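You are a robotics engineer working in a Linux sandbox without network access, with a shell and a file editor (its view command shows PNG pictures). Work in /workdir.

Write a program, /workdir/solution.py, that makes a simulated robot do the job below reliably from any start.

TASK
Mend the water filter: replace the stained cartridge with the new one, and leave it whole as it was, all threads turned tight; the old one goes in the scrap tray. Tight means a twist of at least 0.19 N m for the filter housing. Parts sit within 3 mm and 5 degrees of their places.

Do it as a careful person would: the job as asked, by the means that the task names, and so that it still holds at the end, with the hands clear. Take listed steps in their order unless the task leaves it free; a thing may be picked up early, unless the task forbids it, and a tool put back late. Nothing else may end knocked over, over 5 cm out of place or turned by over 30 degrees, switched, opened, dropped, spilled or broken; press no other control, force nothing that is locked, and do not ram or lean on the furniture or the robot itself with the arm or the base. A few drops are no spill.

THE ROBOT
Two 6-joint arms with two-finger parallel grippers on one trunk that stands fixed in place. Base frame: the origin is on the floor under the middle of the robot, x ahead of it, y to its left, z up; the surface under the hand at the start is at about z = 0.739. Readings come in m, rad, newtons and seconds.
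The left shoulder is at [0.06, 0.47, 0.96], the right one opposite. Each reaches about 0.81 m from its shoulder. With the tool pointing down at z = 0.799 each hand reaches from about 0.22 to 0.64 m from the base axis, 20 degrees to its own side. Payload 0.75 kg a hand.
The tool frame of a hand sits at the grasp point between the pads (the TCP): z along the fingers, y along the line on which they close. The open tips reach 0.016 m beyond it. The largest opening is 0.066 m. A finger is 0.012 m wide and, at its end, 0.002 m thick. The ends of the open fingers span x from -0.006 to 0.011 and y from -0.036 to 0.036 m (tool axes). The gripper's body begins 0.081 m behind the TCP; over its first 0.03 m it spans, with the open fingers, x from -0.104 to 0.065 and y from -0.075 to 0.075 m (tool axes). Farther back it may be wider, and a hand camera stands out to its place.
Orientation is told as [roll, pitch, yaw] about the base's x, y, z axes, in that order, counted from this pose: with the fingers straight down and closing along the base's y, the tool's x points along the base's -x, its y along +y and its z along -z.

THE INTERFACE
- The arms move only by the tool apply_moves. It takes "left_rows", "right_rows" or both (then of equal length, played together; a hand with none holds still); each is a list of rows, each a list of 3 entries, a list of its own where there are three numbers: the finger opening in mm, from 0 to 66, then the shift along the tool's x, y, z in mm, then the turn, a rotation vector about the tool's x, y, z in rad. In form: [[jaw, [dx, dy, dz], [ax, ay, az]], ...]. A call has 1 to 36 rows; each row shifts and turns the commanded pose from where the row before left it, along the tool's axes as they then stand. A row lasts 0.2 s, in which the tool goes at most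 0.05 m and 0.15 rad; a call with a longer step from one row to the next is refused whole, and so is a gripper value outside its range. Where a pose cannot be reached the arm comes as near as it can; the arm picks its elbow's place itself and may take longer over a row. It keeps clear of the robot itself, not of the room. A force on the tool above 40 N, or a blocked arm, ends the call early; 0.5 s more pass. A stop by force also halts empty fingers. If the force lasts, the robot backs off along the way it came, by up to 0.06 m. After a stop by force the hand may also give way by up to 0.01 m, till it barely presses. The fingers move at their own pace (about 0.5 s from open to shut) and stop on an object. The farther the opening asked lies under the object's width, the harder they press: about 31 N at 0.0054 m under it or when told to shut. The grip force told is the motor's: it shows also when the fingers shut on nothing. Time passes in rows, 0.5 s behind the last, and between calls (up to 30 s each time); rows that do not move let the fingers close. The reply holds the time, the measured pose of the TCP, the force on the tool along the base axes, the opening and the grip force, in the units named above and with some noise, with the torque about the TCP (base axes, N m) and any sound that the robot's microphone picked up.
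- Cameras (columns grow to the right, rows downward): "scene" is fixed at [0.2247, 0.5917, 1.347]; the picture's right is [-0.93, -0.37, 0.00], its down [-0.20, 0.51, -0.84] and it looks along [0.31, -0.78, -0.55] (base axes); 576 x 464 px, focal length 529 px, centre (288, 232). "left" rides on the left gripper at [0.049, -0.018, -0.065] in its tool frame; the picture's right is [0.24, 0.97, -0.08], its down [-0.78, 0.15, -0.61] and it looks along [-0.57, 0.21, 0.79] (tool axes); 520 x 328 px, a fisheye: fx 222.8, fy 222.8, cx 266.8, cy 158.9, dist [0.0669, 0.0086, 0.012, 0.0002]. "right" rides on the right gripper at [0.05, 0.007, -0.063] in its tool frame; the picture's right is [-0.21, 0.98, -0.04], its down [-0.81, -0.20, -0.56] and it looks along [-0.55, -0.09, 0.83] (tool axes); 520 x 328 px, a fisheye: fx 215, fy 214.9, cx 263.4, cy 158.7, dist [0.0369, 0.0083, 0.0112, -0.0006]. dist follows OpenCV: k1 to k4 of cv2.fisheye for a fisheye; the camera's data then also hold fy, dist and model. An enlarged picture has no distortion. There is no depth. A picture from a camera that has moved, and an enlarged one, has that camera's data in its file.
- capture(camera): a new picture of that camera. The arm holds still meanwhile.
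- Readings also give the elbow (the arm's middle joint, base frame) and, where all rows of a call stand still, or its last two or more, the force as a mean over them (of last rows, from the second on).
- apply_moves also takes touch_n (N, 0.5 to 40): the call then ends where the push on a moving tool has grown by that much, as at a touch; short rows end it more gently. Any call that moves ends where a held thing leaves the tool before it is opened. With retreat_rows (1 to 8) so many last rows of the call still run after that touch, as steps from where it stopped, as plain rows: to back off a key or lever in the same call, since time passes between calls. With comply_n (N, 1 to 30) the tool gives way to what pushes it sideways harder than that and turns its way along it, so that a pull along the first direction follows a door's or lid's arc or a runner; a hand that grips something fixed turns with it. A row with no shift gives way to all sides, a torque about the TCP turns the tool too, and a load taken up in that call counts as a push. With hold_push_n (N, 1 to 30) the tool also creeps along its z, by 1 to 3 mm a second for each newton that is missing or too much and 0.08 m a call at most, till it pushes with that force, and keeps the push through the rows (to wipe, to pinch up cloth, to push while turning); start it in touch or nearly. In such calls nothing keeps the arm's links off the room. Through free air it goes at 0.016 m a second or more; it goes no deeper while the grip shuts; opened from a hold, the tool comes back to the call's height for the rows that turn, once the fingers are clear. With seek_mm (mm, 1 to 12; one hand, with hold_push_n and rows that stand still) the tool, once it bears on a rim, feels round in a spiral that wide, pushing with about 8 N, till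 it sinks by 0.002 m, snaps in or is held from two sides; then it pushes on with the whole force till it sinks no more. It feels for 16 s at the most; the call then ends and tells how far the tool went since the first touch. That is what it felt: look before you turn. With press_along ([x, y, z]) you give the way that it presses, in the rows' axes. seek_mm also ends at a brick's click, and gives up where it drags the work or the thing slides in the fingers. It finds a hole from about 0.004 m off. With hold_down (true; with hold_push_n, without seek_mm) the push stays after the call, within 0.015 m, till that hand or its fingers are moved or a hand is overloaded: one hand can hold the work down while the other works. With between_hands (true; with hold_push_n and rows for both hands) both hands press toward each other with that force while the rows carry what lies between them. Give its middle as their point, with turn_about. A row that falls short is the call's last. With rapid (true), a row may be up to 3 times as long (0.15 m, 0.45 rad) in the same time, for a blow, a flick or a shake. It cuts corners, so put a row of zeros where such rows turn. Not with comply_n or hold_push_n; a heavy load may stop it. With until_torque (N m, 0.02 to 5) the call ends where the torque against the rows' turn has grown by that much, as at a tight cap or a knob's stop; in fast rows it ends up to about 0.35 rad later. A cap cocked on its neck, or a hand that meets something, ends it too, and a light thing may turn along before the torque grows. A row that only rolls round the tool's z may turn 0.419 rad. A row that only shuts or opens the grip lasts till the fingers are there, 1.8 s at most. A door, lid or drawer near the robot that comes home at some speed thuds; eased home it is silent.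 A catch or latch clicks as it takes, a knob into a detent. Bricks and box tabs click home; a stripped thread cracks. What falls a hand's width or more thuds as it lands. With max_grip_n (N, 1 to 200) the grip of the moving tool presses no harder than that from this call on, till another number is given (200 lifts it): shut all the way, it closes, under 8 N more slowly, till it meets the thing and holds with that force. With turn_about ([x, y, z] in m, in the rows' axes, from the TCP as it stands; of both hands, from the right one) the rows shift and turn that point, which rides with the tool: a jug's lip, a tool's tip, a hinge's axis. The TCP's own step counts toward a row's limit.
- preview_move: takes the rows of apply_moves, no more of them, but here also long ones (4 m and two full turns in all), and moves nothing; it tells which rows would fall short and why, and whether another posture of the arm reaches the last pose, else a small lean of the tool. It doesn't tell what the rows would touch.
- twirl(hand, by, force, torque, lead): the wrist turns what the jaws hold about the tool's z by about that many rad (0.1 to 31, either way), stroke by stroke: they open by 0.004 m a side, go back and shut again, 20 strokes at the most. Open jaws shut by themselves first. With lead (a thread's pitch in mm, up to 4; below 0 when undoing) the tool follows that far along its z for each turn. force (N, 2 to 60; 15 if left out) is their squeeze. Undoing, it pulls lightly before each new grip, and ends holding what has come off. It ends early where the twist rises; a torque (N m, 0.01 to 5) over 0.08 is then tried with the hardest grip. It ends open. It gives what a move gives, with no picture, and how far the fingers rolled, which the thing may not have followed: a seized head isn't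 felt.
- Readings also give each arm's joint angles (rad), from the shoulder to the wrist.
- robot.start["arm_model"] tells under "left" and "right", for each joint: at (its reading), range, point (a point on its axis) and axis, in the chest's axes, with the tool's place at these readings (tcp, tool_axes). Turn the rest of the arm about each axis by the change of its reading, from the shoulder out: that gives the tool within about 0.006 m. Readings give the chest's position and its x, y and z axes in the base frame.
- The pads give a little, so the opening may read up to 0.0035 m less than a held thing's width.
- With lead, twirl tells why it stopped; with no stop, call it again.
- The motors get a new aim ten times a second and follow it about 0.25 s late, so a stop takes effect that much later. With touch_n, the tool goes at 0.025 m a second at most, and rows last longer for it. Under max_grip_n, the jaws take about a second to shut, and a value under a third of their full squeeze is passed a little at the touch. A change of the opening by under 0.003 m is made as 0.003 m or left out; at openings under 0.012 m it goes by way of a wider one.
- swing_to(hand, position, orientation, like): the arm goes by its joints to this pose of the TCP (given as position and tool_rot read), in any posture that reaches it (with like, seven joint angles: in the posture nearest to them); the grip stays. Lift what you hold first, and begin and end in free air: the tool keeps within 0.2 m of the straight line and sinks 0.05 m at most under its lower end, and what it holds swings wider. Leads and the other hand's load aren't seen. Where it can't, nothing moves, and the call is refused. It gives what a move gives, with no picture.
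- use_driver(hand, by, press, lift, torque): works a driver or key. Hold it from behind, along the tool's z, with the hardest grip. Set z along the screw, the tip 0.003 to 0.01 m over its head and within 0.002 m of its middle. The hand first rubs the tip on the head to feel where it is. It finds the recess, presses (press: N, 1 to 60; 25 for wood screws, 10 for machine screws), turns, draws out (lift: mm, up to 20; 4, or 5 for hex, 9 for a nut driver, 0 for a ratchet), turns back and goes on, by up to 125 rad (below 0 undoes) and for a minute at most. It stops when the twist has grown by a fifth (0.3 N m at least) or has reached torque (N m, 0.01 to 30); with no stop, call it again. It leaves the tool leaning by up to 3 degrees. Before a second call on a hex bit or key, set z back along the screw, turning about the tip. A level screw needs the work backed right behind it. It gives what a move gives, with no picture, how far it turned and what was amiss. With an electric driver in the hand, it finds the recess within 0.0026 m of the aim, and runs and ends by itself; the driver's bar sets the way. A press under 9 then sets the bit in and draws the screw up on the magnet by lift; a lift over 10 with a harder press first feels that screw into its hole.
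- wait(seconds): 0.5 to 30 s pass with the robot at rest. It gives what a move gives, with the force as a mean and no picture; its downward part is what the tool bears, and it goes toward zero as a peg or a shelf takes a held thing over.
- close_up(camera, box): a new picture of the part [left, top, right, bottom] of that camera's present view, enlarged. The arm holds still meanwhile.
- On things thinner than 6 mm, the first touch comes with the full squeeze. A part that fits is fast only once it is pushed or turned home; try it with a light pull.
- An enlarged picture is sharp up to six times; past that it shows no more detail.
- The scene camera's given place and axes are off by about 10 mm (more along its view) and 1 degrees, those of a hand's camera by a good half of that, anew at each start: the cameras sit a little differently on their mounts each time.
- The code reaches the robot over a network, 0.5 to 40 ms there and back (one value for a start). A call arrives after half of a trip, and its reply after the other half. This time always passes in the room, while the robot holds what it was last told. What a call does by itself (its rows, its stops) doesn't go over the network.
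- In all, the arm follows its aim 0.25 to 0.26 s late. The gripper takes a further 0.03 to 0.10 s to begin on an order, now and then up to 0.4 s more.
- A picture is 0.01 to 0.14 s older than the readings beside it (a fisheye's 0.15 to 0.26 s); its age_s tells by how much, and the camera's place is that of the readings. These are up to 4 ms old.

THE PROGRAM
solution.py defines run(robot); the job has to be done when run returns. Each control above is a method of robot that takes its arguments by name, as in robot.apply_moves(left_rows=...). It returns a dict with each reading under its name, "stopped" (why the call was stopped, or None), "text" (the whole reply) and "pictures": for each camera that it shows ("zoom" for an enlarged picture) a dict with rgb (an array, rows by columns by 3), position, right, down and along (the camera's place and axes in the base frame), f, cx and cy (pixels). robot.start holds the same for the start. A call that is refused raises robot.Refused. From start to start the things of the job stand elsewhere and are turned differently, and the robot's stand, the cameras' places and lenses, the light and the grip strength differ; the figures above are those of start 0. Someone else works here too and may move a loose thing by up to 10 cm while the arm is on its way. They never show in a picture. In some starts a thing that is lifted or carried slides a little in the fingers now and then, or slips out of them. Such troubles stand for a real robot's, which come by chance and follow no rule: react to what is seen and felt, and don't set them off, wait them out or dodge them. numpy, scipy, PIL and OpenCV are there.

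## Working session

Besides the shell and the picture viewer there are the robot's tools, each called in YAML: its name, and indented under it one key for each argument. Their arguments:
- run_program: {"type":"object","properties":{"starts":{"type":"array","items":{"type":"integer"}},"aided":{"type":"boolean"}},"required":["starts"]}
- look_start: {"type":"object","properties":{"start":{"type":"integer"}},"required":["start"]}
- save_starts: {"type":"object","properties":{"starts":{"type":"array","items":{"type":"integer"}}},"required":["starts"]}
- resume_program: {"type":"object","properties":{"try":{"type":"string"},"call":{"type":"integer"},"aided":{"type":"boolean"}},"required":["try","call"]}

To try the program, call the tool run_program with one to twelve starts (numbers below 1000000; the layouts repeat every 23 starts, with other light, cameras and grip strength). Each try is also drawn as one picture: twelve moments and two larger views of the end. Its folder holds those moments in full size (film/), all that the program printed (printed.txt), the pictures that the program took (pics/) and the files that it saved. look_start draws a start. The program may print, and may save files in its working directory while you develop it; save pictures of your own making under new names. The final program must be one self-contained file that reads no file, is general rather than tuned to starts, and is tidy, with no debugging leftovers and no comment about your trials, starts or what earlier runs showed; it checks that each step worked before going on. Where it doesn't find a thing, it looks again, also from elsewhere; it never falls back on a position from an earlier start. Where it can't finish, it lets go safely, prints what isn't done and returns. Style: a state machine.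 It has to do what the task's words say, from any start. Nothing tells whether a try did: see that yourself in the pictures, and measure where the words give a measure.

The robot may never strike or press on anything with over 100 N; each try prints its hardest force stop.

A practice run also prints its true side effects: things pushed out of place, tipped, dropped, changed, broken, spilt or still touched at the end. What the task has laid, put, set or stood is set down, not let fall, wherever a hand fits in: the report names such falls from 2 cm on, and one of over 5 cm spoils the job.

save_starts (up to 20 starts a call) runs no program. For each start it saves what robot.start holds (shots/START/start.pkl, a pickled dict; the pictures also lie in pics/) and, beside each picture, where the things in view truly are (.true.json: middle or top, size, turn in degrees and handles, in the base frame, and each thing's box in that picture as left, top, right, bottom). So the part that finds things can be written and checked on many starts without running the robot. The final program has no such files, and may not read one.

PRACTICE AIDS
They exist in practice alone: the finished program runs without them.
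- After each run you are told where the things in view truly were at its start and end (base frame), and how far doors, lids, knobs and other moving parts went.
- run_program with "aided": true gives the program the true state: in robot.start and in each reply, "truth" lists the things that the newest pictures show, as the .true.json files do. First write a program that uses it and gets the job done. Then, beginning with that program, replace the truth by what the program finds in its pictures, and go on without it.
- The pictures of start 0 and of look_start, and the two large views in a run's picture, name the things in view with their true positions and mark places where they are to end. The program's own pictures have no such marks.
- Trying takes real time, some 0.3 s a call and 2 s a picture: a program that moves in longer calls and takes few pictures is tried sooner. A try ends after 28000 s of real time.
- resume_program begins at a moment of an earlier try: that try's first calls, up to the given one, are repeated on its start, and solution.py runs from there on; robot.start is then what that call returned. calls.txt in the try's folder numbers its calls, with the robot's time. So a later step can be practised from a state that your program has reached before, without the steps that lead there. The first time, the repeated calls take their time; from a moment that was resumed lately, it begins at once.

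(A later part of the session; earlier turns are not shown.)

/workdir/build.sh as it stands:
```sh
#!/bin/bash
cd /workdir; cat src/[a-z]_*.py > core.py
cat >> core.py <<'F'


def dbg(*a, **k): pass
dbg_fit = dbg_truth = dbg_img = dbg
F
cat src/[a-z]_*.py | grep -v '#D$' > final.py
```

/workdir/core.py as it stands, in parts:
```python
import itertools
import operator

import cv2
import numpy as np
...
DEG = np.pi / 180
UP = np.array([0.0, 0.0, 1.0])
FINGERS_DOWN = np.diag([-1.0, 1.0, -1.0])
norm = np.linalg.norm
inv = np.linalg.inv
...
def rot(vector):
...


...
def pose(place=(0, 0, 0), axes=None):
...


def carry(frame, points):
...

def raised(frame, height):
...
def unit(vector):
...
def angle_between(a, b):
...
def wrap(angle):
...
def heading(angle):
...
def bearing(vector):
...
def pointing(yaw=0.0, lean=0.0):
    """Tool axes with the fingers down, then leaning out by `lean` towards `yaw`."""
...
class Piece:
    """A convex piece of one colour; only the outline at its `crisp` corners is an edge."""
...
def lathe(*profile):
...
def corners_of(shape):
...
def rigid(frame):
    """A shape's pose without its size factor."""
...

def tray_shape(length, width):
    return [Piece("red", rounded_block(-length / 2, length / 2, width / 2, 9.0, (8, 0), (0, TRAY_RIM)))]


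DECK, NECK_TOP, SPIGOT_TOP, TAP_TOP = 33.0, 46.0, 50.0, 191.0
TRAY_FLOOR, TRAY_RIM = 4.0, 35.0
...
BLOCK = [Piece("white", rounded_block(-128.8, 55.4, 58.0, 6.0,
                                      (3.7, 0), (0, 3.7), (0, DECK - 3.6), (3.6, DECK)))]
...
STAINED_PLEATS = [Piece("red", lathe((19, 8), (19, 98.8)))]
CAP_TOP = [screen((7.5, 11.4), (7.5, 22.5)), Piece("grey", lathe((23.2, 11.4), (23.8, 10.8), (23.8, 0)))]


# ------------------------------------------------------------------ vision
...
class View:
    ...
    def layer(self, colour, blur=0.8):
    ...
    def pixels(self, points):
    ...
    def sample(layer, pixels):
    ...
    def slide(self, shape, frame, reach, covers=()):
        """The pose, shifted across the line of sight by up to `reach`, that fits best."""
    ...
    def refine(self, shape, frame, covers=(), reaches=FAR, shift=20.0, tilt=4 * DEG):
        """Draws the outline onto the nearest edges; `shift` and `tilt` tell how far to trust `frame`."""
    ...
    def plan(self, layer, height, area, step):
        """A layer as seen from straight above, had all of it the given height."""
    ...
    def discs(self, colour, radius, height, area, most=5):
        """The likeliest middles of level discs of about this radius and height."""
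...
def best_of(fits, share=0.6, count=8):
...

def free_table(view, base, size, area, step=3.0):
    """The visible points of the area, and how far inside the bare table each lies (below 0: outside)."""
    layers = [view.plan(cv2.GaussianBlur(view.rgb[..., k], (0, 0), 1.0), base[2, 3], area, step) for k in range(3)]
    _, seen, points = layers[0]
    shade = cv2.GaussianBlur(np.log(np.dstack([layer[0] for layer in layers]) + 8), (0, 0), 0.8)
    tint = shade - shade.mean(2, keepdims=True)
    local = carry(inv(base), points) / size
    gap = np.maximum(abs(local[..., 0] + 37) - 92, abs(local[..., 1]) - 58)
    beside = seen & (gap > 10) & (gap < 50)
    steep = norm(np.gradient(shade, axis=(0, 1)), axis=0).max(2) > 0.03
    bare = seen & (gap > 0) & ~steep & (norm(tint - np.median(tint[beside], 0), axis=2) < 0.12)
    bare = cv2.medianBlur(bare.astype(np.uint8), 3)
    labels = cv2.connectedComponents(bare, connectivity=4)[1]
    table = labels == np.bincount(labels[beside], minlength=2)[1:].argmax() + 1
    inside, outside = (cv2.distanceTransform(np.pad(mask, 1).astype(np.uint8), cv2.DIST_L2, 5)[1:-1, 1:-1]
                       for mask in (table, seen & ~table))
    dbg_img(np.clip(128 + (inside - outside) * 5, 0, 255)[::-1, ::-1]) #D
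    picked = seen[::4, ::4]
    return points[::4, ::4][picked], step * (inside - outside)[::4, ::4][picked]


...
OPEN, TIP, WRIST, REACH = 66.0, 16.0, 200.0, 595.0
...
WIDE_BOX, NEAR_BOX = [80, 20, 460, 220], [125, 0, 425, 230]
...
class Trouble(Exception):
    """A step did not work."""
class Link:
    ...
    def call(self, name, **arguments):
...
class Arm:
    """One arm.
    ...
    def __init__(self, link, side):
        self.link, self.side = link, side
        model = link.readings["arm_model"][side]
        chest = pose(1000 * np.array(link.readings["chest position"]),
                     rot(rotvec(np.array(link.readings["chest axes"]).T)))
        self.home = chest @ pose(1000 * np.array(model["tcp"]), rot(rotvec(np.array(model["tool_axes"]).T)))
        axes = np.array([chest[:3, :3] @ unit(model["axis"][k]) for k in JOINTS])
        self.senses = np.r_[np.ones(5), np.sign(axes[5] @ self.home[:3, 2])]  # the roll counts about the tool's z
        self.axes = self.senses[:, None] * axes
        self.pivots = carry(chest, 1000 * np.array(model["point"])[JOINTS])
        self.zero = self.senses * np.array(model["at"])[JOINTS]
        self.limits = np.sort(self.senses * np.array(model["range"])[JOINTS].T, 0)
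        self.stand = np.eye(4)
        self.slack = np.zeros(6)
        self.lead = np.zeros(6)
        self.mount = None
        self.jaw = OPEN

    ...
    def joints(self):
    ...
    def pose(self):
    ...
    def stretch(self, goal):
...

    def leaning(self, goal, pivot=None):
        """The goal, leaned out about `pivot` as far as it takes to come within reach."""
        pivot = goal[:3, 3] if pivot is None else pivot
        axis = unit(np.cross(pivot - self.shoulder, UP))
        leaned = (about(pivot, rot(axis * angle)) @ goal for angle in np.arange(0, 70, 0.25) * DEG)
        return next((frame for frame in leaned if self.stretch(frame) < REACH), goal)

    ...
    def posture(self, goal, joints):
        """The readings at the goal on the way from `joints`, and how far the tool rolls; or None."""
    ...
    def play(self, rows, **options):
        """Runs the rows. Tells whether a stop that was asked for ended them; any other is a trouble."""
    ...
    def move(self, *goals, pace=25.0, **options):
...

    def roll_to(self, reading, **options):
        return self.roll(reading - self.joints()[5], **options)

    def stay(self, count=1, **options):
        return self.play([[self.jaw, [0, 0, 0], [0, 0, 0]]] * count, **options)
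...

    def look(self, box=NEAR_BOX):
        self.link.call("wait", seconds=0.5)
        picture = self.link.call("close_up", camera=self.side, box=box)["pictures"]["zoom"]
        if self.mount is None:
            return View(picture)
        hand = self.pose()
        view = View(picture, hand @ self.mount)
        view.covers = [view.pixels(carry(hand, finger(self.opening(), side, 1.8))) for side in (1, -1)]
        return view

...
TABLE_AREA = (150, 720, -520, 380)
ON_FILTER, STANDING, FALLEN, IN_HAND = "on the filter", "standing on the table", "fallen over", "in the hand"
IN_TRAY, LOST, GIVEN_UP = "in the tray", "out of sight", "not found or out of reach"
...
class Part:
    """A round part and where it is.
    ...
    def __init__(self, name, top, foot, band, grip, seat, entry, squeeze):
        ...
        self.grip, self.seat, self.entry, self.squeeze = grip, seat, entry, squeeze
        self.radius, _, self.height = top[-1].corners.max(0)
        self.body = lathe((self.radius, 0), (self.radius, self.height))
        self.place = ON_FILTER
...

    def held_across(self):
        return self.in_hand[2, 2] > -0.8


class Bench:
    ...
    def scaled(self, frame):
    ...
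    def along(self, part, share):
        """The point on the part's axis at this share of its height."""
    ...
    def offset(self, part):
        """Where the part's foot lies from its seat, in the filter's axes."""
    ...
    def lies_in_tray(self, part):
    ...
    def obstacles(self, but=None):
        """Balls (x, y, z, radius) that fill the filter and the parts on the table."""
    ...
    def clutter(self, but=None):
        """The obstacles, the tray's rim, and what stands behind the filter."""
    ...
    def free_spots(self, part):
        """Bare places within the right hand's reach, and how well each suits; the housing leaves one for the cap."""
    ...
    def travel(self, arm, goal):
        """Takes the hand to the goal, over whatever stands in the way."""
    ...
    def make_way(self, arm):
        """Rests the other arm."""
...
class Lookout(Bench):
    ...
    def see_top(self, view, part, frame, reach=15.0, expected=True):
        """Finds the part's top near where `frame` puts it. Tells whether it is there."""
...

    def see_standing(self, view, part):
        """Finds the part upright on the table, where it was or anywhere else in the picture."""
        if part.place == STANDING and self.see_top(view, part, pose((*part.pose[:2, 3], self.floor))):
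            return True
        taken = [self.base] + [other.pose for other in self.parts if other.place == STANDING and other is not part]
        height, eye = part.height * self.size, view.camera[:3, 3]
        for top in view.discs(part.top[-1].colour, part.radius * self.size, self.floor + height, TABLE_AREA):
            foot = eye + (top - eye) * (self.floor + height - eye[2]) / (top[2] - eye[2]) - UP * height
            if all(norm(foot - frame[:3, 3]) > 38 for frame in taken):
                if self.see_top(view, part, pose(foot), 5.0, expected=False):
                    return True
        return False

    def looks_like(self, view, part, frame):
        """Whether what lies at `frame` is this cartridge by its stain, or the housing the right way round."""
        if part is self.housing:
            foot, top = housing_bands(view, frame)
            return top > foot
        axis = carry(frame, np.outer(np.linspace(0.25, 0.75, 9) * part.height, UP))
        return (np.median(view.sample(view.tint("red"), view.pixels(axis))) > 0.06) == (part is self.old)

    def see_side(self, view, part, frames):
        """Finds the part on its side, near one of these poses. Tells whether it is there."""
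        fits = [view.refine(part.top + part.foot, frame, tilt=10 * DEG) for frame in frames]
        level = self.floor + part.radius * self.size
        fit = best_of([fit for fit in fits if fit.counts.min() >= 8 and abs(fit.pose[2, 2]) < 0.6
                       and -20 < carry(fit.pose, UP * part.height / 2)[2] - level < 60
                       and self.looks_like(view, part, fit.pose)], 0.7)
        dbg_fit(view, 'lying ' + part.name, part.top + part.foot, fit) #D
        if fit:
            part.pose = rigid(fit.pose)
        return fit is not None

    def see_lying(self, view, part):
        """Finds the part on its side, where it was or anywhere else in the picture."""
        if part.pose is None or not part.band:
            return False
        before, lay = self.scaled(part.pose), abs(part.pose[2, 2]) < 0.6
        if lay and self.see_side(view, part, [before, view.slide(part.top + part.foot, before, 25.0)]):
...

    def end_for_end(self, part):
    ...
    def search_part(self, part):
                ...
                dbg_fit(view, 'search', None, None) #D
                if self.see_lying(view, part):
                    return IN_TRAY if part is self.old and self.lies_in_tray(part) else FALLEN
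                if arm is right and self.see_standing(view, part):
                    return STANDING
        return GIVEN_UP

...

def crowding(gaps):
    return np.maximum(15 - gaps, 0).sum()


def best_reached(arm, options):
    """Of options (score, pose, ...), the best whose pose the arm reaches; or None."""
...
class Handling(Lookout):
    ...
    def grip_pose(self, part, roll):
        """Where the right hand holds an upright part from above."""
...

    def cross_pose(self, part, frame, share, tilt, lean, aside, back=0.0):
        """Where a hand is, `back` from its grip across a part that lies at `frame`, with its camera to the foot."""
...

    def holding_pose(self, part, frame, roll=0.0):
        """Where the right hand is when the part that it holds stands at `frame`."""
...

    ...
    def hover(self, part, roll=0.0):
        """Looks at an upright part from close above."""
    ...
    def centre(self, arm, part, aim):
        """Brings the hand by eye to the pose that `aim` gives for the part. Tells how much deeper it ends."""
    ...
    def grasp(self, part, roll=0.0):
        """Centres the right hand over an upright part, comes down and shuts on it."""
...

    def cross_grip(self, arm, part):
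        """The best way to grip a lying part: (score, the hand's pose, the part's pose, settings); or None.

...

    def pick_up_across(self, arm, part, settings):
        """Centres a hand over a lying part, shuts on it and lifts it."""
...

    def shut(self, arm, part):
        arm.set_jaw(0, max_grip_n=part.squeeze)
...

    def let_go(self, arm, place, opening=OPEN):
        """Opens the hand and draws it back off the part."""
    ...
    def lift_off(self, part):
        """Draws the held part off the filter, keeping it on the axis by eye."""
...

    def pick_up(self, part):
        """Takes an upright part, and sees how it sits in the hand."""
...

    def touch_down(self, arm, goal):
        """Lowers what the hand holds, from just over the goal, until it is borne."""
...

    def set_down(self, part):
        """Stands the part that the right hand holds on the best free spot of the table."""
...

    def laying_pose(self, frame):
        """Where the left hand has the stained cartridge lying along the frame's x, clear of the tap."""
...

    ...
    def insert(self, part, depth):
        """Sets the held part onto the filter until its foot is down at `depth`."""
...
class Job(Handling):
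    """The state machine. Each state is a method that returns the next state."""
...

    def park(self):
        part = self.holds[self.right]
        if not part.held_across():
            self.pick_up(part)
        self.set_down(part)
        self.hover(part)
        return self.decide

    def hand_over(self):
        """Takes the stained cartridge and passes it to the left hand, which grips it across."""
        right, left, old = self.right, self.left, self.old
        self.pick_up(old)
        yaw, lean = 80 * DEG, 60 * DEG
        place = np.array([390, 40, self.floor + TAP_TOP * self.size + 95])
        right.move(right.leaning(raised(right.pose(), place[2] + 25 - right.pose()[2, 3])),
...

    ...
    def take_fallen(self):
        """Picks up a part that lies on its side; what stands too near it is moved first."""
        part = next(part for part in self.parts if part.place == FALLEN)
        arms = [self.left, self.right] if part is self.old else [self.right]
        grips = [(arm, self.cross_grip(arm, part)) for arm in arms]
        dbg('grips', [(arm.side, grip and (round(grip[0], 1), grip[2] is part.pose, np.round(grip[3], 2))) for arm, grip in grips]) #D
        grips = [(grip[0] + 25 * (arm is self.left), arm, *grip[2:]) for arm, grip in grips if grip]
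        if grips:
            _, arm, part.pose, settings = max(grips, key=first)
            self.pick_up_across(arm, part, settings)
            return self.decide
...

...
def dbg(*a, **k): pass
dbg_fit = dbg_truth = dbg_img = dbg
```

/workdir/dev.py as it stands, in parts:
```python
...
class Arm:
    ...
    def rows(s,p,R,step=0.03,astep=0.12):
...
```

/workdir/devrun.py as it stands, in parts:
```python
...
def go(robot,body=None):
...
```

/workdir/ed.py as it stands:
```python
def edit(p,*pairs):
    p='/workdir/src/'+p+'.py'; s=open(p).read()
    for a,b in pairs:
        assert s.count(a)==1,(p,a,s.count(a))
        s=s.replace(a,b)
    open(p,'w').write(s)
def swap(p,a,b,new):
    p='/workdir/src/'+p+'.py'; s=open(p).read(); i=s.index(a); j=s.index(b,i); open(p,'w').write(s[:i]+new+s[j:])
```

```bash
cd /workdir && python - <<'EOF'
from ed import *
edit('a_geom',("import operator\n","import operator\nfrom collections import namedtuple\n"))
edit('b_shapes',('''(23.8, 10.8), (23.8, 0)))]
''','''(23.8, 10.8), (23.8, 0)))]
CAP_RIM = [Piece("grey", CAP_TOP[1].corners, lambda c: c[:, 2] < 1)]
'''))
edit('c_vision',('def free_table(','''def looks_hollow(view, frame):
    """Whether the cap's face at `frame` is the open one, which is dark inside its rim."""
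    inner, rim = (view.sample(view.layer("dark"), view.pixels(carry(frame, lathe((r, 0))))) for r in (17, 22.7))
    return np.median(inner / rim) < 0.78


def free_table('''))
edit('d_arm',('''        self.stand = np.eye(4)
''','''        self.lens = link.readings["pictures"][side]
        self.stand = np.eye(4)
'''),('''    def roll_to(self, reading, **options):
        return self.roll(reading - self.joints()[5], **options)

''',''),('''    def look(self, box=NEAR_BOX):''','''    def box_on(self, target, radius):
        """The part of the camera's picture that shows a ball around `target`."""
        sight, lens = carry(inv(self.pose() @ self.mount), target), self.lens
        middle = (lens["cx"], lens["cy"]) + lens["f"] * angle_between(sight, UP) * unit(sight[:2])
        half = np.clip(lens["f"] * radius / norm(sight), 45, 150)
        middle = np.clip(middle, half, np.array(np.shape(lens["rgb"])[1::-1]) - half)
        return np.r_[middle - half, middle + half].astype(int).tolist()

    def look(self, box=NEAR_BOX):'''))
edit('f_cell',("self.in_hand[2, 2] > -0.8","self.in_hand[2, 2] > -0.95"))
swap('f_cell','    def see_standing(','    def looks_like(','''    def see_standing(self, view, part):
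        """Finds the part upright, where it was or anywhere else on the table or the filter's deck."""
        if part.place == STANDING:
            x, y, z = part.pose[:3, 3]
            if self.see_top(view, part, pose((x, y, z if z > self.floor + 20 else self.floor)), 20.0):
                return True
        taken = [self.base] + [other.pose for other in self.parts if other.place == STANDING and other is not part]
        height, eye = part.height * self.size, view.camera[:3, 3]
        for step in (0, DECK):
            level = self.floor + step * self.size + height
            for top in view.discs(part.top[-1].colour, part.radius * self.size, level, TABLE_AREA):
                foot = eye + (top - eye) * (level - eye[2]) / (top[2] - eye[2]) - UP * height
                on_deck = beside_block(carry(inv(self.scaled(self.base)), foot)) < 0
                if on_deck == (step > 0) and all(norm(foot[:2] - frame[:2, 3]) > 38 for frame in taken):
                    if self.see_top(view, part, pose(foot), 5.0, expected=False):
                        part.pose = pose(foot) if norm(top - eye) > 200 else part.pose
                        return True
        return False

    def see_dropped_cap(self, view):
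        """Finds the cap, level or tipped, and which way up it lies. Tells whether it is in the picture."""
        cap = self.cap
        middles = [self.along(cap, 0.25)] + view.discs("grey", cap.radius * self.size, self.floor + 20, TABLE_AREA)
        tipped = [rot(heading(yaw) * 34 * DEG) for yaw in np.arange(0, 360, 45) * DEG]
        for turns, tilt in (([np.eye(3)], 0.2 * DEG), (tipped, 8 * DEG)):
            frames = [self.scaled(pose(middle, turn @ FINGERS_DOWN)) @ pose(-UP * 3)
                      for middle in middles for turn in turns]
            fits = [view.refine(CAP_RIM, view.slide(CAP_RIM, frame, 15.0), tilt=tilt) for frame in frames]
            fit = best_of([fit for fit in fits if -12 < fit.pose[2, 3] - self.floor < DECK + 45], 0.75, 12)
            dbg_fit(view, 'dropped cap', CAP_RIM, fit) #D
            if fit:
                upright = fit.pose @ pose(UP * corners_of(CAP_RIM)[:, 2].max(), FINGERS_DOWN)
                cap.pose = rigid(fit.pose if looks_hollow(view, fit.pose) else upright)
                dbg('   cap at', cap.pose[:3, 3], cap.pose[:3, 2]) #D
                return True
        return False

''')
edit('c_vision',('''    local = carry(inv(base), points) / size
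    gap = np.maximum(abs(local[..., 0] + 37) - 92, abs(local[..., 1]) - 58)
''','''    gap = beside_block(carry(inv(base), points) / size)
'''))
edit('b_shapes',('''def tray_shape(''','''def beside_block(points):
    """How far points, in the filter's own frame, lie outside its block as seen from above."""
    corners = corners_of(BLOCK)
    return np.maximum(corners.min(0) - points, points - corners.max(0))[..., :2].max(-1)


def tray_shape('''))
edit('f_cell',('''        if part.pose is None or not part.band:
            return False
''','''        if part.pose is None:
            return False
        if part is self.cap:
            return self.see_dropped_cap(view)
'''),('''        self.radius, _, self.height = top[-1].corners.max(0)''','''        self.radius, _, self.height = top[-1].corners.max(0)'''))
swap('f_cell','''                if self.see_lying(view, part):
                    return IN_TRAY''','        return GIVEN_UP','''                for see, place in ((self.see_lying, FALLEN), (self.see_standing, STANDING)):
                    if see(view, part) and see(self.look(arm, arm.box_on(self.along(part, 0.5), part.height)), part):
                        return IN_TRAY if part is self.old and self.lies_in_tray(part) else place
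''')

edit('g_hands',('''def crowding(gaps):''','''# A grip on a fallen part: at what share of its height; the hand's yaw (None: along the part), its
# tilt towards the part's foot and its lean sideways; how far aside of the part it comes down; and
# how far the part's axis lies beyond the grasp point.
Grip = namedtuple("Grip", "share yaw tilt lean aside depth")


def crowding(gaps):'''))
swap('g_hands','    def cross_pose(','    def holding_pose(','''    def cross_pose(self, part, frame, grip, back=0.0, out=1.8):
        """Where a hand is, `back` from its grip on a part that lies at `frame` and `out` times as far aside."""
        axis = frame[:3, 2] if grip.yaw is None else heading(grip.yaw)
        side = rot(axis * grip.lean) @ unit(np.cross(UP, axis))
        square = pose(carry(self.scaled(frame), UP * part.height * grip.share), np.c_[-axis, side, np.cross(side, axis)])
        return square @ pose((0, out * grip.aside, -back), rot([0, grip.tilt, 0])) @ pose((-2, 0, -grip.depth))

''')
swap('g_hands','    def cross_grip(','    def shut(','''    def side_grips(self, arm, part):
        """Yields (cost, the part's pose, grip) for a part on its side; a cartridge's two ends are alike.

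        The right hand tilts so that it can stand the part up. A hand that comes down aside
        first rolls the part off what it lies against.
        """
        slim, aside = part is not self.housing, OPEN / 2 + 3 - part.radius * self.size
        frames = [part.pose, self.end_for_end(part)] if slim else [part.pose]
        tilts = np.array([30, 20, 10] if arm is self.right else [0, 20, -20]) * DEG
        for frame, share, tilt, lean, way in itertools.product(
                frames, (0.4, 0.53, 0.66, 0.79), tilts, np.arange(-12, 13, 6) * DEG, (0, 1, -1) if slim else [0]):
            cost = 20 * abs(tilt - tilts[0]) + 30 * abs(lean) + 8 * abs(way) + 30 * abs(share - 0.53)
            yield cost + 15 * (frame is not part.pose), frame, Grip(share, None, tilt, lean, way * aside, 6)

    def cap_grips(self):
        """Yields the same for the cap; an upturned one can be tipped over only from a tilted grip."""
        axis = self.cap.pose[:3, 2]
        costs = {0: 0, 25: 10, -25: 10, -38: 15} if axis[2] > 0 else {38: 0, 0: 25, 20: 30, -25: 30}
        for yaw, (tilt, cost) in itertools.product(np.arange(0, 360, 15) * DEG, costs.items()):
            askew = norm(axis[:2]) - heading(yaw) @ axis
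            yield cost + 300 * askew, self.cap.pose, Grip(0.6, yaw, tilt * DEG, 0, 0, 13 if axis[2] > 0 else 8)

    def choose_grip(self, arm, part):
        """The best way to grip a fallen part: (score, the hand's pose, the part's pose, grip); or None."""
        balls, options = self.clutter(but=part), []
        for cost, frame, grip in self.cap_grips() if part is self.cap else self.side_grips(arm, part):
            goal = self.cross_pose(part, frame, grip)
            gaps = self.gaps(goal, balls)
            if gaps.min() > -12:
                options.append((-crowding(gaps) - cost - arm.strain(goal), goal, frame, grip))
        return best_reached(arm, options)

    def pick_up_fallen(self, arm, part, grip):
        """Centres a hand over a fallen part, shuts on it and lifts it."""
        clear = min(part.radius, part.height / 2) * self.size + 22
        self.make_way(arm)
        self.travel(arm, arm.leaning(raised(self.cross_pose(part, part.pose, grip, clear, 1), 50)))
        self.sight(arm, part)
        self.centre(arm, part, lambda: self.cross_pose(part, part.pose, grip, clear, 1))
        path = ((21, 1), (21, 2.4), (21, 1.8), (0, 1.8))
        arm.move(*[self.cross_pose(part, part.pose, grip, back, out) for back, out in path], pace=4.0)
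        part.pose = pose(arm.pose()[:3, 1] * 1.8 * grip.aside) @ part.pose
        self.shut(arm, part)
        part.place = IN_HAND
        arm.move(arm.leaning(raised(arm.pose(), 50)), pace=6.0)

''')
swap('g_hands','    def pick_up(self, part):','    def touch_down(','''    def clear_roll(self, part):
        """The wrist's roll at which the hand best keeps clear of what is beside a standing part."""
        balls = self.obstacles(but=part)
        return min(np.arange(-6, 7) * 0.45,
                   key=lambda roll: crowding(self.gaps(self.grip_pose(part, roll), balls)) + 3 * abs(roll))

    def pick_up(self, part):
        """Takes an upright part clear of what it is on, and sees how it sits in the hand."""
        arm = self.right
        if self.holds[arm] is not part:
            self.grasp(part, self.clear_roll(part) if part.place == STANDING else 0.0)
        part.pose = arm.pose() @ part.in_hand
        *aside, height = self.offset(part)
        if norm(aside) < 20 and height < (part.entry - part.seat) * self.size + 8:
            self.lift_off(part)
        elif part.place != IN_HAND:
            part.place = IN_HAND
            arm.move(arm.leaning(raised(arm.pose(), 25)), pace=6.0)
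        self.look(arm)

''')
swap('g_hands','    def set_down(','    def laying_pose(','''    def stance(self, part):
        """A free pose on the table for the part in the right hand, and the wrist's roll to set it there."""
        spots, scores = self.free_spots(part)
        if not part.held_across():
            return pose(spots[scores.argmax()]), 0.0
        end = pose(UP * KNOB_TOP * self.size, FINGERS_DOWN) if part.in_hand[2, 2] > 0.5 else pose()
        balls, options = self.clutter(), []
        for k, roll in itertools.product(np.argsort(scores)[::-1][:60:3], np.arange(-165, 180, 15) * DEG):
            frame = pose(spots[k]) @ end
            goal = self.holding_pose(part, frame, roll)
            gaps = np.minimum(self.gaps(goal, balls), self.gaps(goal @ pose(-UP * 50), balls))
            options.append((scores[k] - crowding(gaps - 15) - self.right.strain(goal), goal, frame, roll))
        best = best_reached(self.right, options)
        if not best:
            raise Trouble(f"there is no room to stand the {part.name} up")
        dbg('stand', best[0], best[3], self.right.posture(best[1], self.right.joints())) #D
        return best[2:]

    def set_down(self, part):
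        arm, (frame, roll) = self.right, self.stance(part)
        dbg('spot', part.name, frame[:3, 3]) #D
        self.travel(arm, raised(self.holding_pose(part, frame, roll), 35))
        self.look(arm)
        self.touch_down(arm, self.holding_pose(part, frame, roll))
        self.let_go(arm, STANDING if frame[2, 2] > 0 else FALLEN)

    def tip_cap_over(self):
        """Sets the upturned cap rim first onto the standing housing, where the hand can come in level."""
        arm, cap, balls, options = self.right, self.cap, self.clutter(but=self.housing), []
        top = np.r_[self.housing.pose[:2, 3], self.floor + self.housing.height * self.size]
        for yaw in np.arange(0, 360, 10) * DEG:
            hand = pose(axes=pointing(yaw, 100 * DEG))
            rim = carry(self.scaled(hand @ cap.in_hand), cap.body)
            goal = pose(top + 15 * heading(yaw) - rim[rim[:, 2].argmin()]) @ hand
            gaps = np.minimum(self.gaps(goal, balls), self.gaps(goal @ pose(-UP * 50), balls))
            if gaps.min() > 0:
                options.append((-crowding(gaps - 15) - arm.strain(goal), goal))
        best = best_reached(arm, options)
        if not best:
            raise Trouble("there is no room to turn the centring cap over")
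        dbg('tip', best[0], arm.posture(best[1], arm.joints())) #D
        self.travel(arm, raised(best[1], 40))
        self.touch_down(arm, best[1])
        self.let_go(arm, STANDING)
        cap.pose = pose(top)

''')
edit('d_arm',('''    def leaning(self, goal, pivot=None):''','''    def strain(self, goal):
        """A small cost for poses with the arm folded or stretched, or the wrist rolled far."""
        roll = wrap(bearing(-goal[:3, 1]) + np.pi / 2 - bearing(carry(goal, -UP * WRIST) - self.shoulder))
        return abs(self.stretch(goal) - 440) / 25 + abs(roll)

    def leaning(self, goal, pivot=None):'''))
swap('h_job','    def park(self):','    def hand_over(','''    def park(self):
        """Puts down what the right hand holds, and sees that it stands."""
        part = self.holds[self.right]
        if not part.held_across():
            self.pick_up(part)
        if part is self.cap and 0 < part.in_hand[2, 2] < 0.85 and self.housing.place == STANDING:
            self.tip_cap_over()
        else:
            self.set_down(part)
        if part.place == STANDING:
            self.hover(part)
        return self.decide

''')
edit('h_job',("self.cross_grip(arm, part)","self.choose_grip(arm, part)"),("np.round(grip[3], 2)","grip[3]"),
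('''            _, arm, part.pose, settings = max(grips, key=first)
            self.pick_up_across(arm, part, settings)''','''            _, arm, part.pose, grip = max(grips, key=first)
            self.pick_up_fallen(arm, part, grip)'''),
('a part that lies on its side; what','a fallen part; what'))
edit('b_shapes',("DECK, NECK_TOP, SPIGOT_TOP, TAP_TOP = 33.0, 46.0, 50.0, 191.0","DECK, NECK_TOP, SPIGOT_TOP, TAP_TOP, KNOB_TOP = 33.0, 46.0, 50.0, 191.0, 22.5"),("(7.5, 22.5)","(7.5, KNOB_TOP)"))
EOF
./build.sh; python -c "
import core
p=core.Part('c',core.CAP_TOP,[],0,19,1,1,1); print(p.radius,p.height)"
cat > inject.py <<'EOF'
"""practice only: lets a held part drop at a random moment"""
import numpy as np, core
def body(plan):
    def run(rb):
        rng=np.random.default_rng(int(np.asarray(rb.start['pictures']['scene']['rgb']).sum())+plan.get('seed',0))
        J=core.Job(rb); name,nth,lo,hi,*more=plan['drops'][rng.integers(len(plan['drops']))]
        tilt=more[0] if more else 0
        dist=rng.uniform(lo,hi); st=dict(done=False,count=0,was=False,run=0.0); play=core.Arm.play
        core.dbg('INJECT',name,nth,dist,tilt)
        def patched(arm,rows,**o):
            part=getattr(J,name); held=J.holds[arm] is part and part.place==core.IN_HAND and sum(p is part for p in J.holds.values())==1
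            now=part.place==core.IN_HAND
            if now and not st['was']: st['count']+=1; st['run']=0.0
            st['was']=now
            if held and not st['done'] and st['count']==nth:
                for k,r in enumerate(rows):
                    st['run']+=np.linalg.norm(r[1])
                    if st['run']>dist:
                        st['done']=True
                        if k: play(arm,rows[:k],**o)
                        key=arm.side+'_rows'
                        if tilt:
                            n=int(abs(tilt)/8)+1; s=np.radians(tilt)/n
                            arm.link.call('apply_moves',**{key:[[0,[0,0,0],[0,s,0]]]*n+[[66,[0,0,0],[0,0,0]]]*3+[[66,[0,0,0],[0,-s,0]]]*n})
                        else:
                            arm.link.call('apply_moves',**{key:[[66,r[1],r[2]] for r in rows[k:k+2]]})
                        arm.link.call('apply_moves',**{key:[[0,[0,0,0],[0,0,0]]]*2})
                        raise core.Trouble(f'INJECTED drop of {name} after {dist:.0f} mm')
            return play(arm,rows,**o)
        core.Arm.play=patched
        if plan.get('until'):
            setattr(J,plan['until'],J.report)
        J.run()
    return run
EOF
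cat > injsol.py <<'EOF'
import sys; sys.path.insert(0,'/workdir')
import devrun, inject
PLAN=dict(drops=[('cap',1,90,200,-45)],until='fit_housing')
def run(robot): devrun.go(robot,inject.body(PLAN))
EOF
cp injsol.py solution.py
```

```text
23.8 11.4
```

run_program:
  starts: [115,117,118,119,120]
  aided: true

```text
start 115: the program ran to its end; ended at 498 s after 356 calls; force stops 0; side effects: none; picture: runs/025_start115/film.png
truly, at the start (base frame, m): new cartridge middle [0.537, -0.31, 0.793], turned -6.0 degrees; filter housing middle [0.458, -0.142, 0.838], turned -104.0 degrees; stained cartridge middle [0.458, -0.142, 0.826], turned -104.0 degrees; scrap top [0.566, 0.132, 0.743], turned -92.0 degrees; water filter middle [0.481, -0.087, 0.835], turned -104.0 degrees; scrap tray middle [0.566, 0.132, 0.757], turned -92.0 degrees
truly, at the end (base frame, m): new cartridge middle [0.467, -0.138, 0.826], turned 15.0 degrees; centring cap middle [0.468, -0.138, 0.883], turned 126.0 degrees; filter housing middle [0.467, -0.41, 0.804], turned 87.0 degrees; stained cartridge middle [0.559, 0.131, 0.763], turned -2.0 degrees; scrap top [0.566, 0.132, 0.743], turned -92.0 degrees; water filter middle [0.485, -0.081, 0.835], turned -99.0 degrees; scrap tray middle [0.566, 0.132, 0.757], turned -92.0 degrees; leaflet middle [0.777, 0.004, 0.865], turned -92.0 degrees; top nut middle [0.442, 0.422, 0.749], turned -125.0 degrees; thrust collar middle [0.505, 0.472, 0.745], turned -133.0 degrees; ring burr middle [0.433, 0.535, 0.75], turned -41.0 degrees
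park: INJECTED drop of cap after 145 mm
take_fallen: the centring cap is not in the right hand
Not done: the filter is not closed tight over the new cartridge.
The stained cartridge is in the tray.
The new cartridge is on the filter.
The centring cap is on the filter.
The housing is standing on the table.

start 117: the program ran to its end; ended at 699 s after 579 calls; force stops 0; side effects: wf cover is still touched; picture: runs/025_start117/film.png
truly, at the start (base frame, m): new cartridge middle [0.56, -0.259, 0.79], turned -85.0 degrees; filter housing middle [0.45, -0.116, 0.835], turned -67.0 degrees; stained cartridge middle [0.45, -0.116, 0.823], turned -67.0 degrees; scrap top [0.432, 0.159, 0.741], turned -95.0 degrees; scrap tray middle [0.432, 0.159, 0.755], turned -95.0 degrees; water filter middle [0.434, -0.058, 0.832], turned -67.0 degrees; top nut middle [0.378, 0.392, 0.746], turned -107.0 degrees
truly, at the end (base frame, m): new cartridge middle [0.56, -0.259, 0.79], turned -85.0 degrees; centring cap middle [0.323, -0.203, 0.899], turned 4.0 degrees; filter housing middle [0.315, -0.195, 0.802], turned 159.0 degrees; stained cartridge middle [0.45, -0.116, 0.823], turned -67.0 degrees; scrap top [0.432, 0.159, 0.741], turned -95.0 degrees; water filter middle [0.434, -0.058, 0.832], turned -67.0 degrees; top nut middle [0.378, 0.392, 0.746], turned -107.0 degrees; scrap tray middle [0.432, 0.159, 0.755], turned -95.0 degrees; crank grip middle [0.428, 0.457, 0.756], turned -120.0 degrees; thrust collar middle [0.354, 0.514, 0.742], turned -145.0 degrees; sample bag middle [0.561, -0.531, 0.816]; leaflet middle [0.747, -0.154, 0.872], turned -87.0 degrees
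park: INJECTED drop of cap after 188 mm
take_fallen: the hand could not be centred over the centring cap
park: the centring cap met nothing to stand on
park: the centring cap met nothing to stand on
park: the centring cap met nothing to stand on
park: the centring cap met nothing to stand on
park: the centring cap met nothing to stand on
park: the centring cap met nothing to stand on
park: the centring cap met nothing to stand on
park: the centring cap met nothing to stand on
park: the centring cap met nothing to stand on
park: the centring cap met nothing to stand on
park: the centring cap met nothing to stand on
park: the centring cap met nothing to stand on
park: the centring cap met nothing to stand on
park: the centring cap met nothing to stand on
park: the centring cap met nothing to stand on
park: the centring cap met nothing to stand on
Not done: the filter is not closed tight over the new cartridge.
Not done: the stained cartridge is not in the scrap tray.
The stained cartridge is on the filter.
The new cartridge is standing on the table.
The centring cap is in the hand.
The housing is standing on the table.

start 118: the program ran to its end; ended at 347 s after 263 calls; force stops 0; side effects: none; picture: runs/025_start118/film.png
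truly, at the start (base frame, m): new cartridge middle [0.281, -0.221, 0.786], turned -78.0 degrees; filter housing middle [0.371, -0.132, 0.831], turned -92.0 degrees; stained cartridge middle [0.371, -0.132, 0.819], turned -92.0 degrees; scrap top [0.489, 0.16, 0.737], turned -81.0 degrees; water filter middle [0.381, -0.073, 0.828], turned -92.0 degrees; scrap tray middle [0.489, 0.16, 0.751], turned -81.0 degrees; leaflet middle [0.613, -0.211, 0.858], turned -88.0 degrees; top nut middle [0.456, 0.4, 0.741], turned -82.0 degrees
truly, at the end (base frame, m): 
park: INJECTED drop of cap after 185 mm
take_fallen: the centring cap is not seen where it was
take_fallen: the centring cap is not seen where it was
Not done: the filter is not closed tight over the new cartridge.
Not done: the stained cartridge is not in the scrap tray.
The stained cartridge is on the filter.
The new cartridge is standing on the table.
The centring cap is not found or out of reach.
The housing is standing on the table.

start 119: the program ran to its end; ended at 667 s after 551 calls; force stops 0; side effects: wf cover is still touched; picture: runs/025_start119/film.png
truly, at the start (base frame, m): new cartridge middle [0.551, -0.317, 0.797], turned -87.0 degrees; filter housing middle [0.43, -0.136, 0.847], turned -104.0 degrees; stained cartridge middle [0.43, -0.136, 0.833], turned -104.0 degrees; scrap top [0.546, 0.155, 0.742], turned -92.0 degrees; water filter middle [0.455, -0.074, 0.843], turned -104.0 degrees; scrap tray middle [0.546, 0.155, 0.756], turned -92.0 degrees; sample bag middle [0.554, -0.589, 0.817]
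truly, at the end (base frame, m): new cartridge middle [0.548, -0.252, 0.797], turned -80.0 degrees; centring cap middle [0.447, -0.372, 0.877], turned 87.0 degrees; filter housing middle [0.516, -0.446, 0.77], turned 48.0 degrees; stained cartridge middle [0.43, -0.136, 0.834], turned -104.0 degrees; scrap top [0.546, 0.155, 0.742], turned -92.0 degrees; sample bag middle [0.554, -0.589, 0.817]; water filter middle [0.455, -0.074, 0.843], turned -104.0 degrees; scrap tray middle [0.546, 0.155, 0.756], turned -92.0 degrees; thrust collar middle [0.475, 0.477, 0.743], turned -125.0 degrees; top nut middle [0.539, 0.444, 0.747], turned -51.0 degrees
park: INJECTED drop of cap after 110 mm
take_fallen: the centring cap is not seen where it was
take_fallen: the centring cap is not seen where it was
take_fallen: the centring cap is not seen where it was
park: the centring cap met nothing to stand on
park: the centring cap met nothing to stand on
park: the centring cap met nothing to stand on
park: the centring cap met nothing to stand on
park: the centring cap met nothing to stand on
park: the centring cap met nothing to stand on
park: the centring cap met nothing to stand on
park: the centring cap met nothing to stand on
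park: the centring cap met nothing to stand on
park: the centring cap met nothing to stand on
park: the centring cap met nothing to stand on
park: the centring cap met nothing to stand on
Not done: the filter is not closed tight over the new cartridge.
Not done: the stained cartridge is not in the scrap tray.
The stained cartridge is on the filter.
The new cartridge is standing on the table.
The centring cap is in the hand.
The housing is standing on the table.

start 120: the program ran to its end; ended at 337 s after 251 calls; force stops 0; side effects: none; picture: runs/025_start120/film.png
truly, at the start (base frame, m): new cartridge middle [0.459, -0.221, 0.79], turned 56.0 degrees; centring cap middle [0.382, -0.094, 0.888], turned -102.0 degrees; filter housing middle [0.382, -0.094, 0.839], turned -102.0 degrees; stained cartridge middle [0.382, -0.094, 0.826], turned -102.0 degrees; scrap top [0.443, 0.188, 0.735], turned -79.0 degrees; scrap tray middle [0.443, 0.188, 0.748], turned -79.0 degrees; water filter middle [0.405, -0.033, 0.835], turned -102.0 degrees; leaflet middle [0.666, 0.066, 0.866], turned -93.0 degrees
truly, at the end (base frame, m): new cartridge middle [0.313, -0.333, 0.79], turned 53.0 degrees; centring cap middle [0.426, -0.184, 0.757], turned 58.0 degrees; filter housing middle [0.549, -0.366, 0.802], turned 87.0 degrees; stained cartridge middle [0.382, -0.095, 0.826], turned -102.0 degrees; scrap top [0.443, 0.188, 0.735], turned -79.0 degrees; scrap tray middle [0.443, 0.188, 0.748], turned -79.0 degrees; water filter middle [0.405, -0.033, 0.835], turned -102.0 degrees; top nut middle [0.324, 0.479, 0.741], turned -67.0 degrees; sample bag middle [0.568, -0.5, 0.818]; thrust collar middle [0.321, 0.538, 0.737], turned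 -76.0 degrees
park: INJECTED drop of cap after 195 mm
take_fallen: the centring cap is not seen where it was
take_fallen: the centring cap is not seen where it was
Not done: the filter is not closed tight over the new cartridge.
Not done: the stained cartridge is not in the scrap tray.
The stained cartridge is on the filter.
The new cartridge is standing on the table.
The centring cap is not found or out of reach.
The housing is standing on the table.
```

```bash
cd /workdir && cat > after.sh <<'EOF'
#!/bin/bash
# after.sh RUN pattern nlines
awk -v p="$2" '$0~p{f=1} f' /workdir/runs/*$1/dbg.txt | grep -v '^$' | sed 's/np.float64//g; s/array//g; s/\([0-9]\.[0-9][0-9]\)[0-9]*/\1/g; s/  */ /g; s/centring //; s/; the commanded pose is now the measured one//' | cut -c1-${4:-150} | head -$3
EOF
chmod +x after.sh; ./after.sh 025_start117 INJECTED 100; echo ======; ./after.sh 025_start120 INJECTED 24; echo =====;  ./after.sh 025_start118 INJECTED 24
```

```text
Trouble INJECTED drop of cap after 188 mm
 true cap [0.42, -0.23, 0.91] -78.0 1 [0.90, 0.92]
== recover 244.9
dropped cap foot [ -23.16 -117.41 174.29]
== search 250.6
 pic 45 search NONE
 pic 45 dropped cap [1.] [27] 
 cap at [ 598.22 -260.8 785.64] [0. 0. 1.]
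 pic 46 dropped cap [0.98] [65] 
 cap at [ 600.96 -261.52 781.75] [0. 0. 1.]
found cap fallen over (([ 600.96, -261.52, 787.4 ]), ([0., 0., 1.]))
== take_fallen 254.0
grips [('right', ((-64.8), True, Grip(share=0.6, yaw=(3.14), tilt=0.0, lean=0, aside=0, depth=13)))]
 pic 47 dropped cap [0.97] [31] 
 cap at [ 604.61 -146.96 763.41] [ 0. 0. -1.]
 grasp miss [ -3.65 110.51 -80.55] [ 0.33 -0.12 0.09]
 pic 48 dropped cap [0.97] [60] 
 cap at [ 603.62 -144.3 761.56] [-0. 0. -1.]
 grasp miss [-10.35 11.48 -4. ] [ 1.86 3.69 -0.36]
 !! call 193 270.2 ['right hand out of reach, approached as far as the arm can: row 8 (row 8: joint 2 at its end (1 is at the shoulder); short by 0.00
 pic 49 dropped cap [0.98] [56] 
 cap at [ 603.57 -144.03 761.44] [-0. -0. -1.]
 grasp miss [-4.22 6.54 -4.41] [ 2.84 5.65 -0.4 ]
 pic 50 dropped cap [1.] [66] 
 cap at [ 603.61 -143.84 761.29] [ 0. 0. -1.]
 grasp miss [-14.11 7.8 5.08] [2.26 3.2 0.08]
 pic 51 dropped cap [1.] [60] 
 cap at [ 603.71 -144.12 761.6 ] [-0. -0. -1.]
 grasp miss [-10.64 7.65 -2.26] [ 2.38 3.99 -0.33]
 pic 52 dropped cap [0.95] [63] 
 cap at [ 603.43 -144.05 761.36] [-0. 0. -1.]
 grasp miss [-12.04 6.59 -5.11] [ 2.04 3.99 -0.14]
 !! call 205 287.5 ['right hand out of reach, approached as far as the arm can: row 8 (row 8: joint 2 at its end (1 is at the shoulder); short by 0.00
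 pic 53 dropped cap [0.98] [54] 
 cap at [ 603.7 -144.29 761.68] [-0. -0. -1.]
 grasp miss [ -2.37 4.7 -11.39] [ 3.45 6.18 -0.01]
 pic 54 dropped cap [1.] [69] 
 cap at [ 603.68 -144.02 761.23] [-0. -0. -1.]
 grasp miss [-15.77 7.51 7.94] [ 2.15 2.85 -0.03]
 pic 55 dropped cap [0.95] [60] 
 cap at [ 603.75 -144.02 761.41] [ 0. 0. -1.]
 grasp miss [-10.29 7.25 -4.17] [ 2.15 4.28 -0.14]
 pic 56 dropped cap [1.] [64] 
 cap at [ 603.53 -144.01 761.35] [-0. -0. -1.]
 grasp miss [-12.45 7.34 0.11] [ 2.27 3.59 -0.03]
 pic 57 dropped cap [1.] [59] 
 cap at [ 603.51 -144.2 761.36] [ 0. 0. -1.]
Trouble the hand could not be centred over the cap
== recover 307.1
== take_fallen 312.7
grips [('right', ((-54.8), True, Grip(share=0.6, yaw=(6.02), tilt=-0.43, lean=0, aside=0, depth=8)))]
 pic 58 dropped cap [0.98] [46] 
 cap at [ 602.21 -142.85 762.89] [-0. -0. -1.]
 grasp miss [-26.5 0.55 -54.84] [-0.79 -0.83 -0.1 ]
 pic 59 dropped cap [0.81] [53] 
 cap at [ 602.97 -142.74 760.81] [-0. 0. -1.]
 grasp miss [ 0.47 -1.71 0.55] [0.5 0.3 0.29]
 true cap [0.59, -0.13, 0.78] -54.0 179 [0.77, 0.80]
== park 334.9
stand 31.81 -2.35 (([ 0.18, 0.65, 1.73, 0.3 , 1.16, -2.66]), (-2.92))
spot cap [ 414. -352. 762.77]
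-0.4/0.9 -0.2/1.1 0.0/0.6 -0.8/1.3 -0.7/1.7 -0.7/1.3 0.9/4.0 3.4/10.8 true cap [0.40, -0.35, 0.74] 114.0 180 [0.73, 0.75]
== take_fallen 358.8
grips [('right', ((-3.9), True, Grip(share=0.6, yaw=(5.75), tilt=0.66, lean=0, aside=0, depth=8)))]
 pic 61 dropped cap NONE
 pic 61 dropped cap [0.75] [32] 
 cap at [ 417.36 -360.22 749.3 ] [-0.39 0.43 -0.82]
 grasp miss [ 40.28 4.7 -49.29] [-0.03 -0.65 -0.47]
 pic 62 dropped cap [1.] [97] 
 cap at [ 412.4 -353.7 760.41] [-0. -0. -1.]
 grasp miss [-8.85 -1.28 6.48] [-0.32 0.03 0.03]
 pic 63 dropped cap [0.99] [89] 
 cap at [ 412.74 -353.61 760.76] [-0. 0. -1.]
 grasp miss [-0.29 -1.26 0.77] [ 0.17 0.08 -0. ]
 true cap [0.40, -0.35, 0.79] 114.0 179 [0.78, 0.80]
== park 386.0
tip -2.44 (([ 1.32, 0.84, 1.77, -1.25, 1.95, 2.63]), (0.41))
-1.0/0.2 -0.3/1.9 0.6/1.3 !! call 267 397.8 ['the right wrist leant on something, up to 8 N']
1.7/1.4 4.2/3.0 6.7/1.9 9.2/2.0 11.7/2.1 14.1/1.3 16.6/1.5 19.1/1.7 21.6/2.2 24.1/1.6 26.6/2.4 29.1/2.2 31.6/1.9 Trouble the cap met nothing to stand 
 true cap [0.32, -0.20, 0.89] 4.0 42 [0.86, 0.93]
== recover 408.8
== park 411.2
tip -2.44 (([ 1.32, 0.84, 1.77, -1.25, 1.95, 2.63]), (-0.00))
-1.1/1.7 -0.0/0.7 0.2/1.0 !! call 287 417.1 ['the right wrist leant on something, up to 9 N']
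2.3/1.2 !! call 288 418.0 ['the right wrist leant on something, up to 9 N']
4.8/1.2 !! call 289 418.9 ['the right wrist leant on something, up to 8 N']
7.3/2.5 !! call 290 419.9 ['the right wrist leant on something, up to 8 N']
9.8/1.8 !! call 291 420.8 ['the right wrist leant on something, up to 8 N']
12.3/2.1 !! call 292 421.7 ['the right wrist leant on something, up to 8 N']
14.8/2.5 !! call 293 422.6 ['the right wrist leant on something, up to 8 N']
17.3/1.8 !! call 294 423.5 ['the right wrist leant on something, up to 8 N']
19.8/1.6 !! call 295 424.4 ['the right wrist leant on something, up to 8 N']
22.3/2.2 !! call 296 425.4 ['the right wrist leant on something, up to 7 N']
24.8/2.5 !! call 297 426.3 ['the right wrist leant on something, up to 7 N']
27.3/1.7 !! call 298 427.2 ['the right wrist leant on something, up to 7 N']
29.8/1.7 !! call 299 428.1 ['the right wrist leant on something, up to 7 N']
32.3/2.8 Trouble the cap met nothing to stand on
 true cap [0.32, -0.20, 0.9] 4.0 42 [0.86, 0.93]
== recover 428.1
 !! call 300 429.6 ['the right wrist leant on something, up to 7 N']
======
Trouble INJECTED drop of cap after 195 mm
 true new cartridge [0.46, -0.22, 0.79] 56.0 0 [0.73, 0.84]
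 true cap [0.42, -0.18, 0.75] 58.0 103 [0.72, 0.79]
== recover 230.9
dropped cap foot [ -29.08 -114.56 190.99]
== search 236.6
 pic 43 search NONE
 pic 43 dropped cap [1.] [27] 
 cap at [ 498.05 -207.32 781.66] [-0. 0. 1.]
 pic 44 dropped cap [1.] [76] 
 cap at [ 497.46 -207.69 782.67] [0. 0. 1.]
found cap fallen over (([ 497.46, -207.69, 788.88]), ([0., 0., 1.]))
== take_fallen 240.0
grips [('right', ((-82.9), True, Grip(share=0.6, yaw=(3.14), tilt=-0.43, lean=0, aside=0, depth=13)))]
 pic 45 dropped cap NONE
 pic 45 dropped cap NONE
Trouble the cap is not seen where it was
== recover 247.4
== search 253.5
 pic 46 search NONE
 pic 46 dropped cap [1.] [35] 
 cap at [ 472.5 -208.33 784.92] [-0. 0. 1.]
 pic 47 dropped cap [1.] [116] 
 cap at [ 472.81 -208.49 783.94] [-0. 0. 1.]
=====
Trouble INJECTED drop of cap after 185 mm
 true cap [0.34, -0.24, 0.91] -106.0 0 [0.90, 0.92]
== recover 232.6
dropped cap foot [ -27.56 -118.06 173.96]
== search 238.3
 pic 43 search NONE
 pic 43 dropped cap [1.] [30] 
 cap at [ 274.77 -205.54 773.24] [0. 0. 1.]
 pic 44 dropped cap [1.] [80] 
 cap at [ 274.71 -205.63 773.21] [-0. 0. 1.]
found cap fallen over (([ 274.71, -205.63, 778.9 ]), ([-0., 0., 1.]))
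 true stained cartridge [0.37, -0.13, 0.81] -92.0 0 [0.76, 0.87]
== take_fallen 241.8
grips [('right', None)]
 pic 45 top new cartridgeTrue [1.] [29] 
 pic 45 top housingTrue [1.] [28] 
 pic 46 top new cartridgeTrue [1.] [41] 
 grasp miss [ -2.29 0.34 -24.08] [ 0.13 -0.03 -2.2 ]
 pic 47 top new cartridgeTrue [1.] [48] 
 grasp miss [-0.91 -0.72 -0.31] [ 0.09 -0.11 -0.28]
 pic 48 held new cartridge [1. 0.9] [36 21] 
 true new cartridge [0.28, -0.22, 0.81] -78.0 0 [0.75, 0.86]
== park 258.1
 pic 49 held new cartridge [1. 0.9] [36 21] 
```

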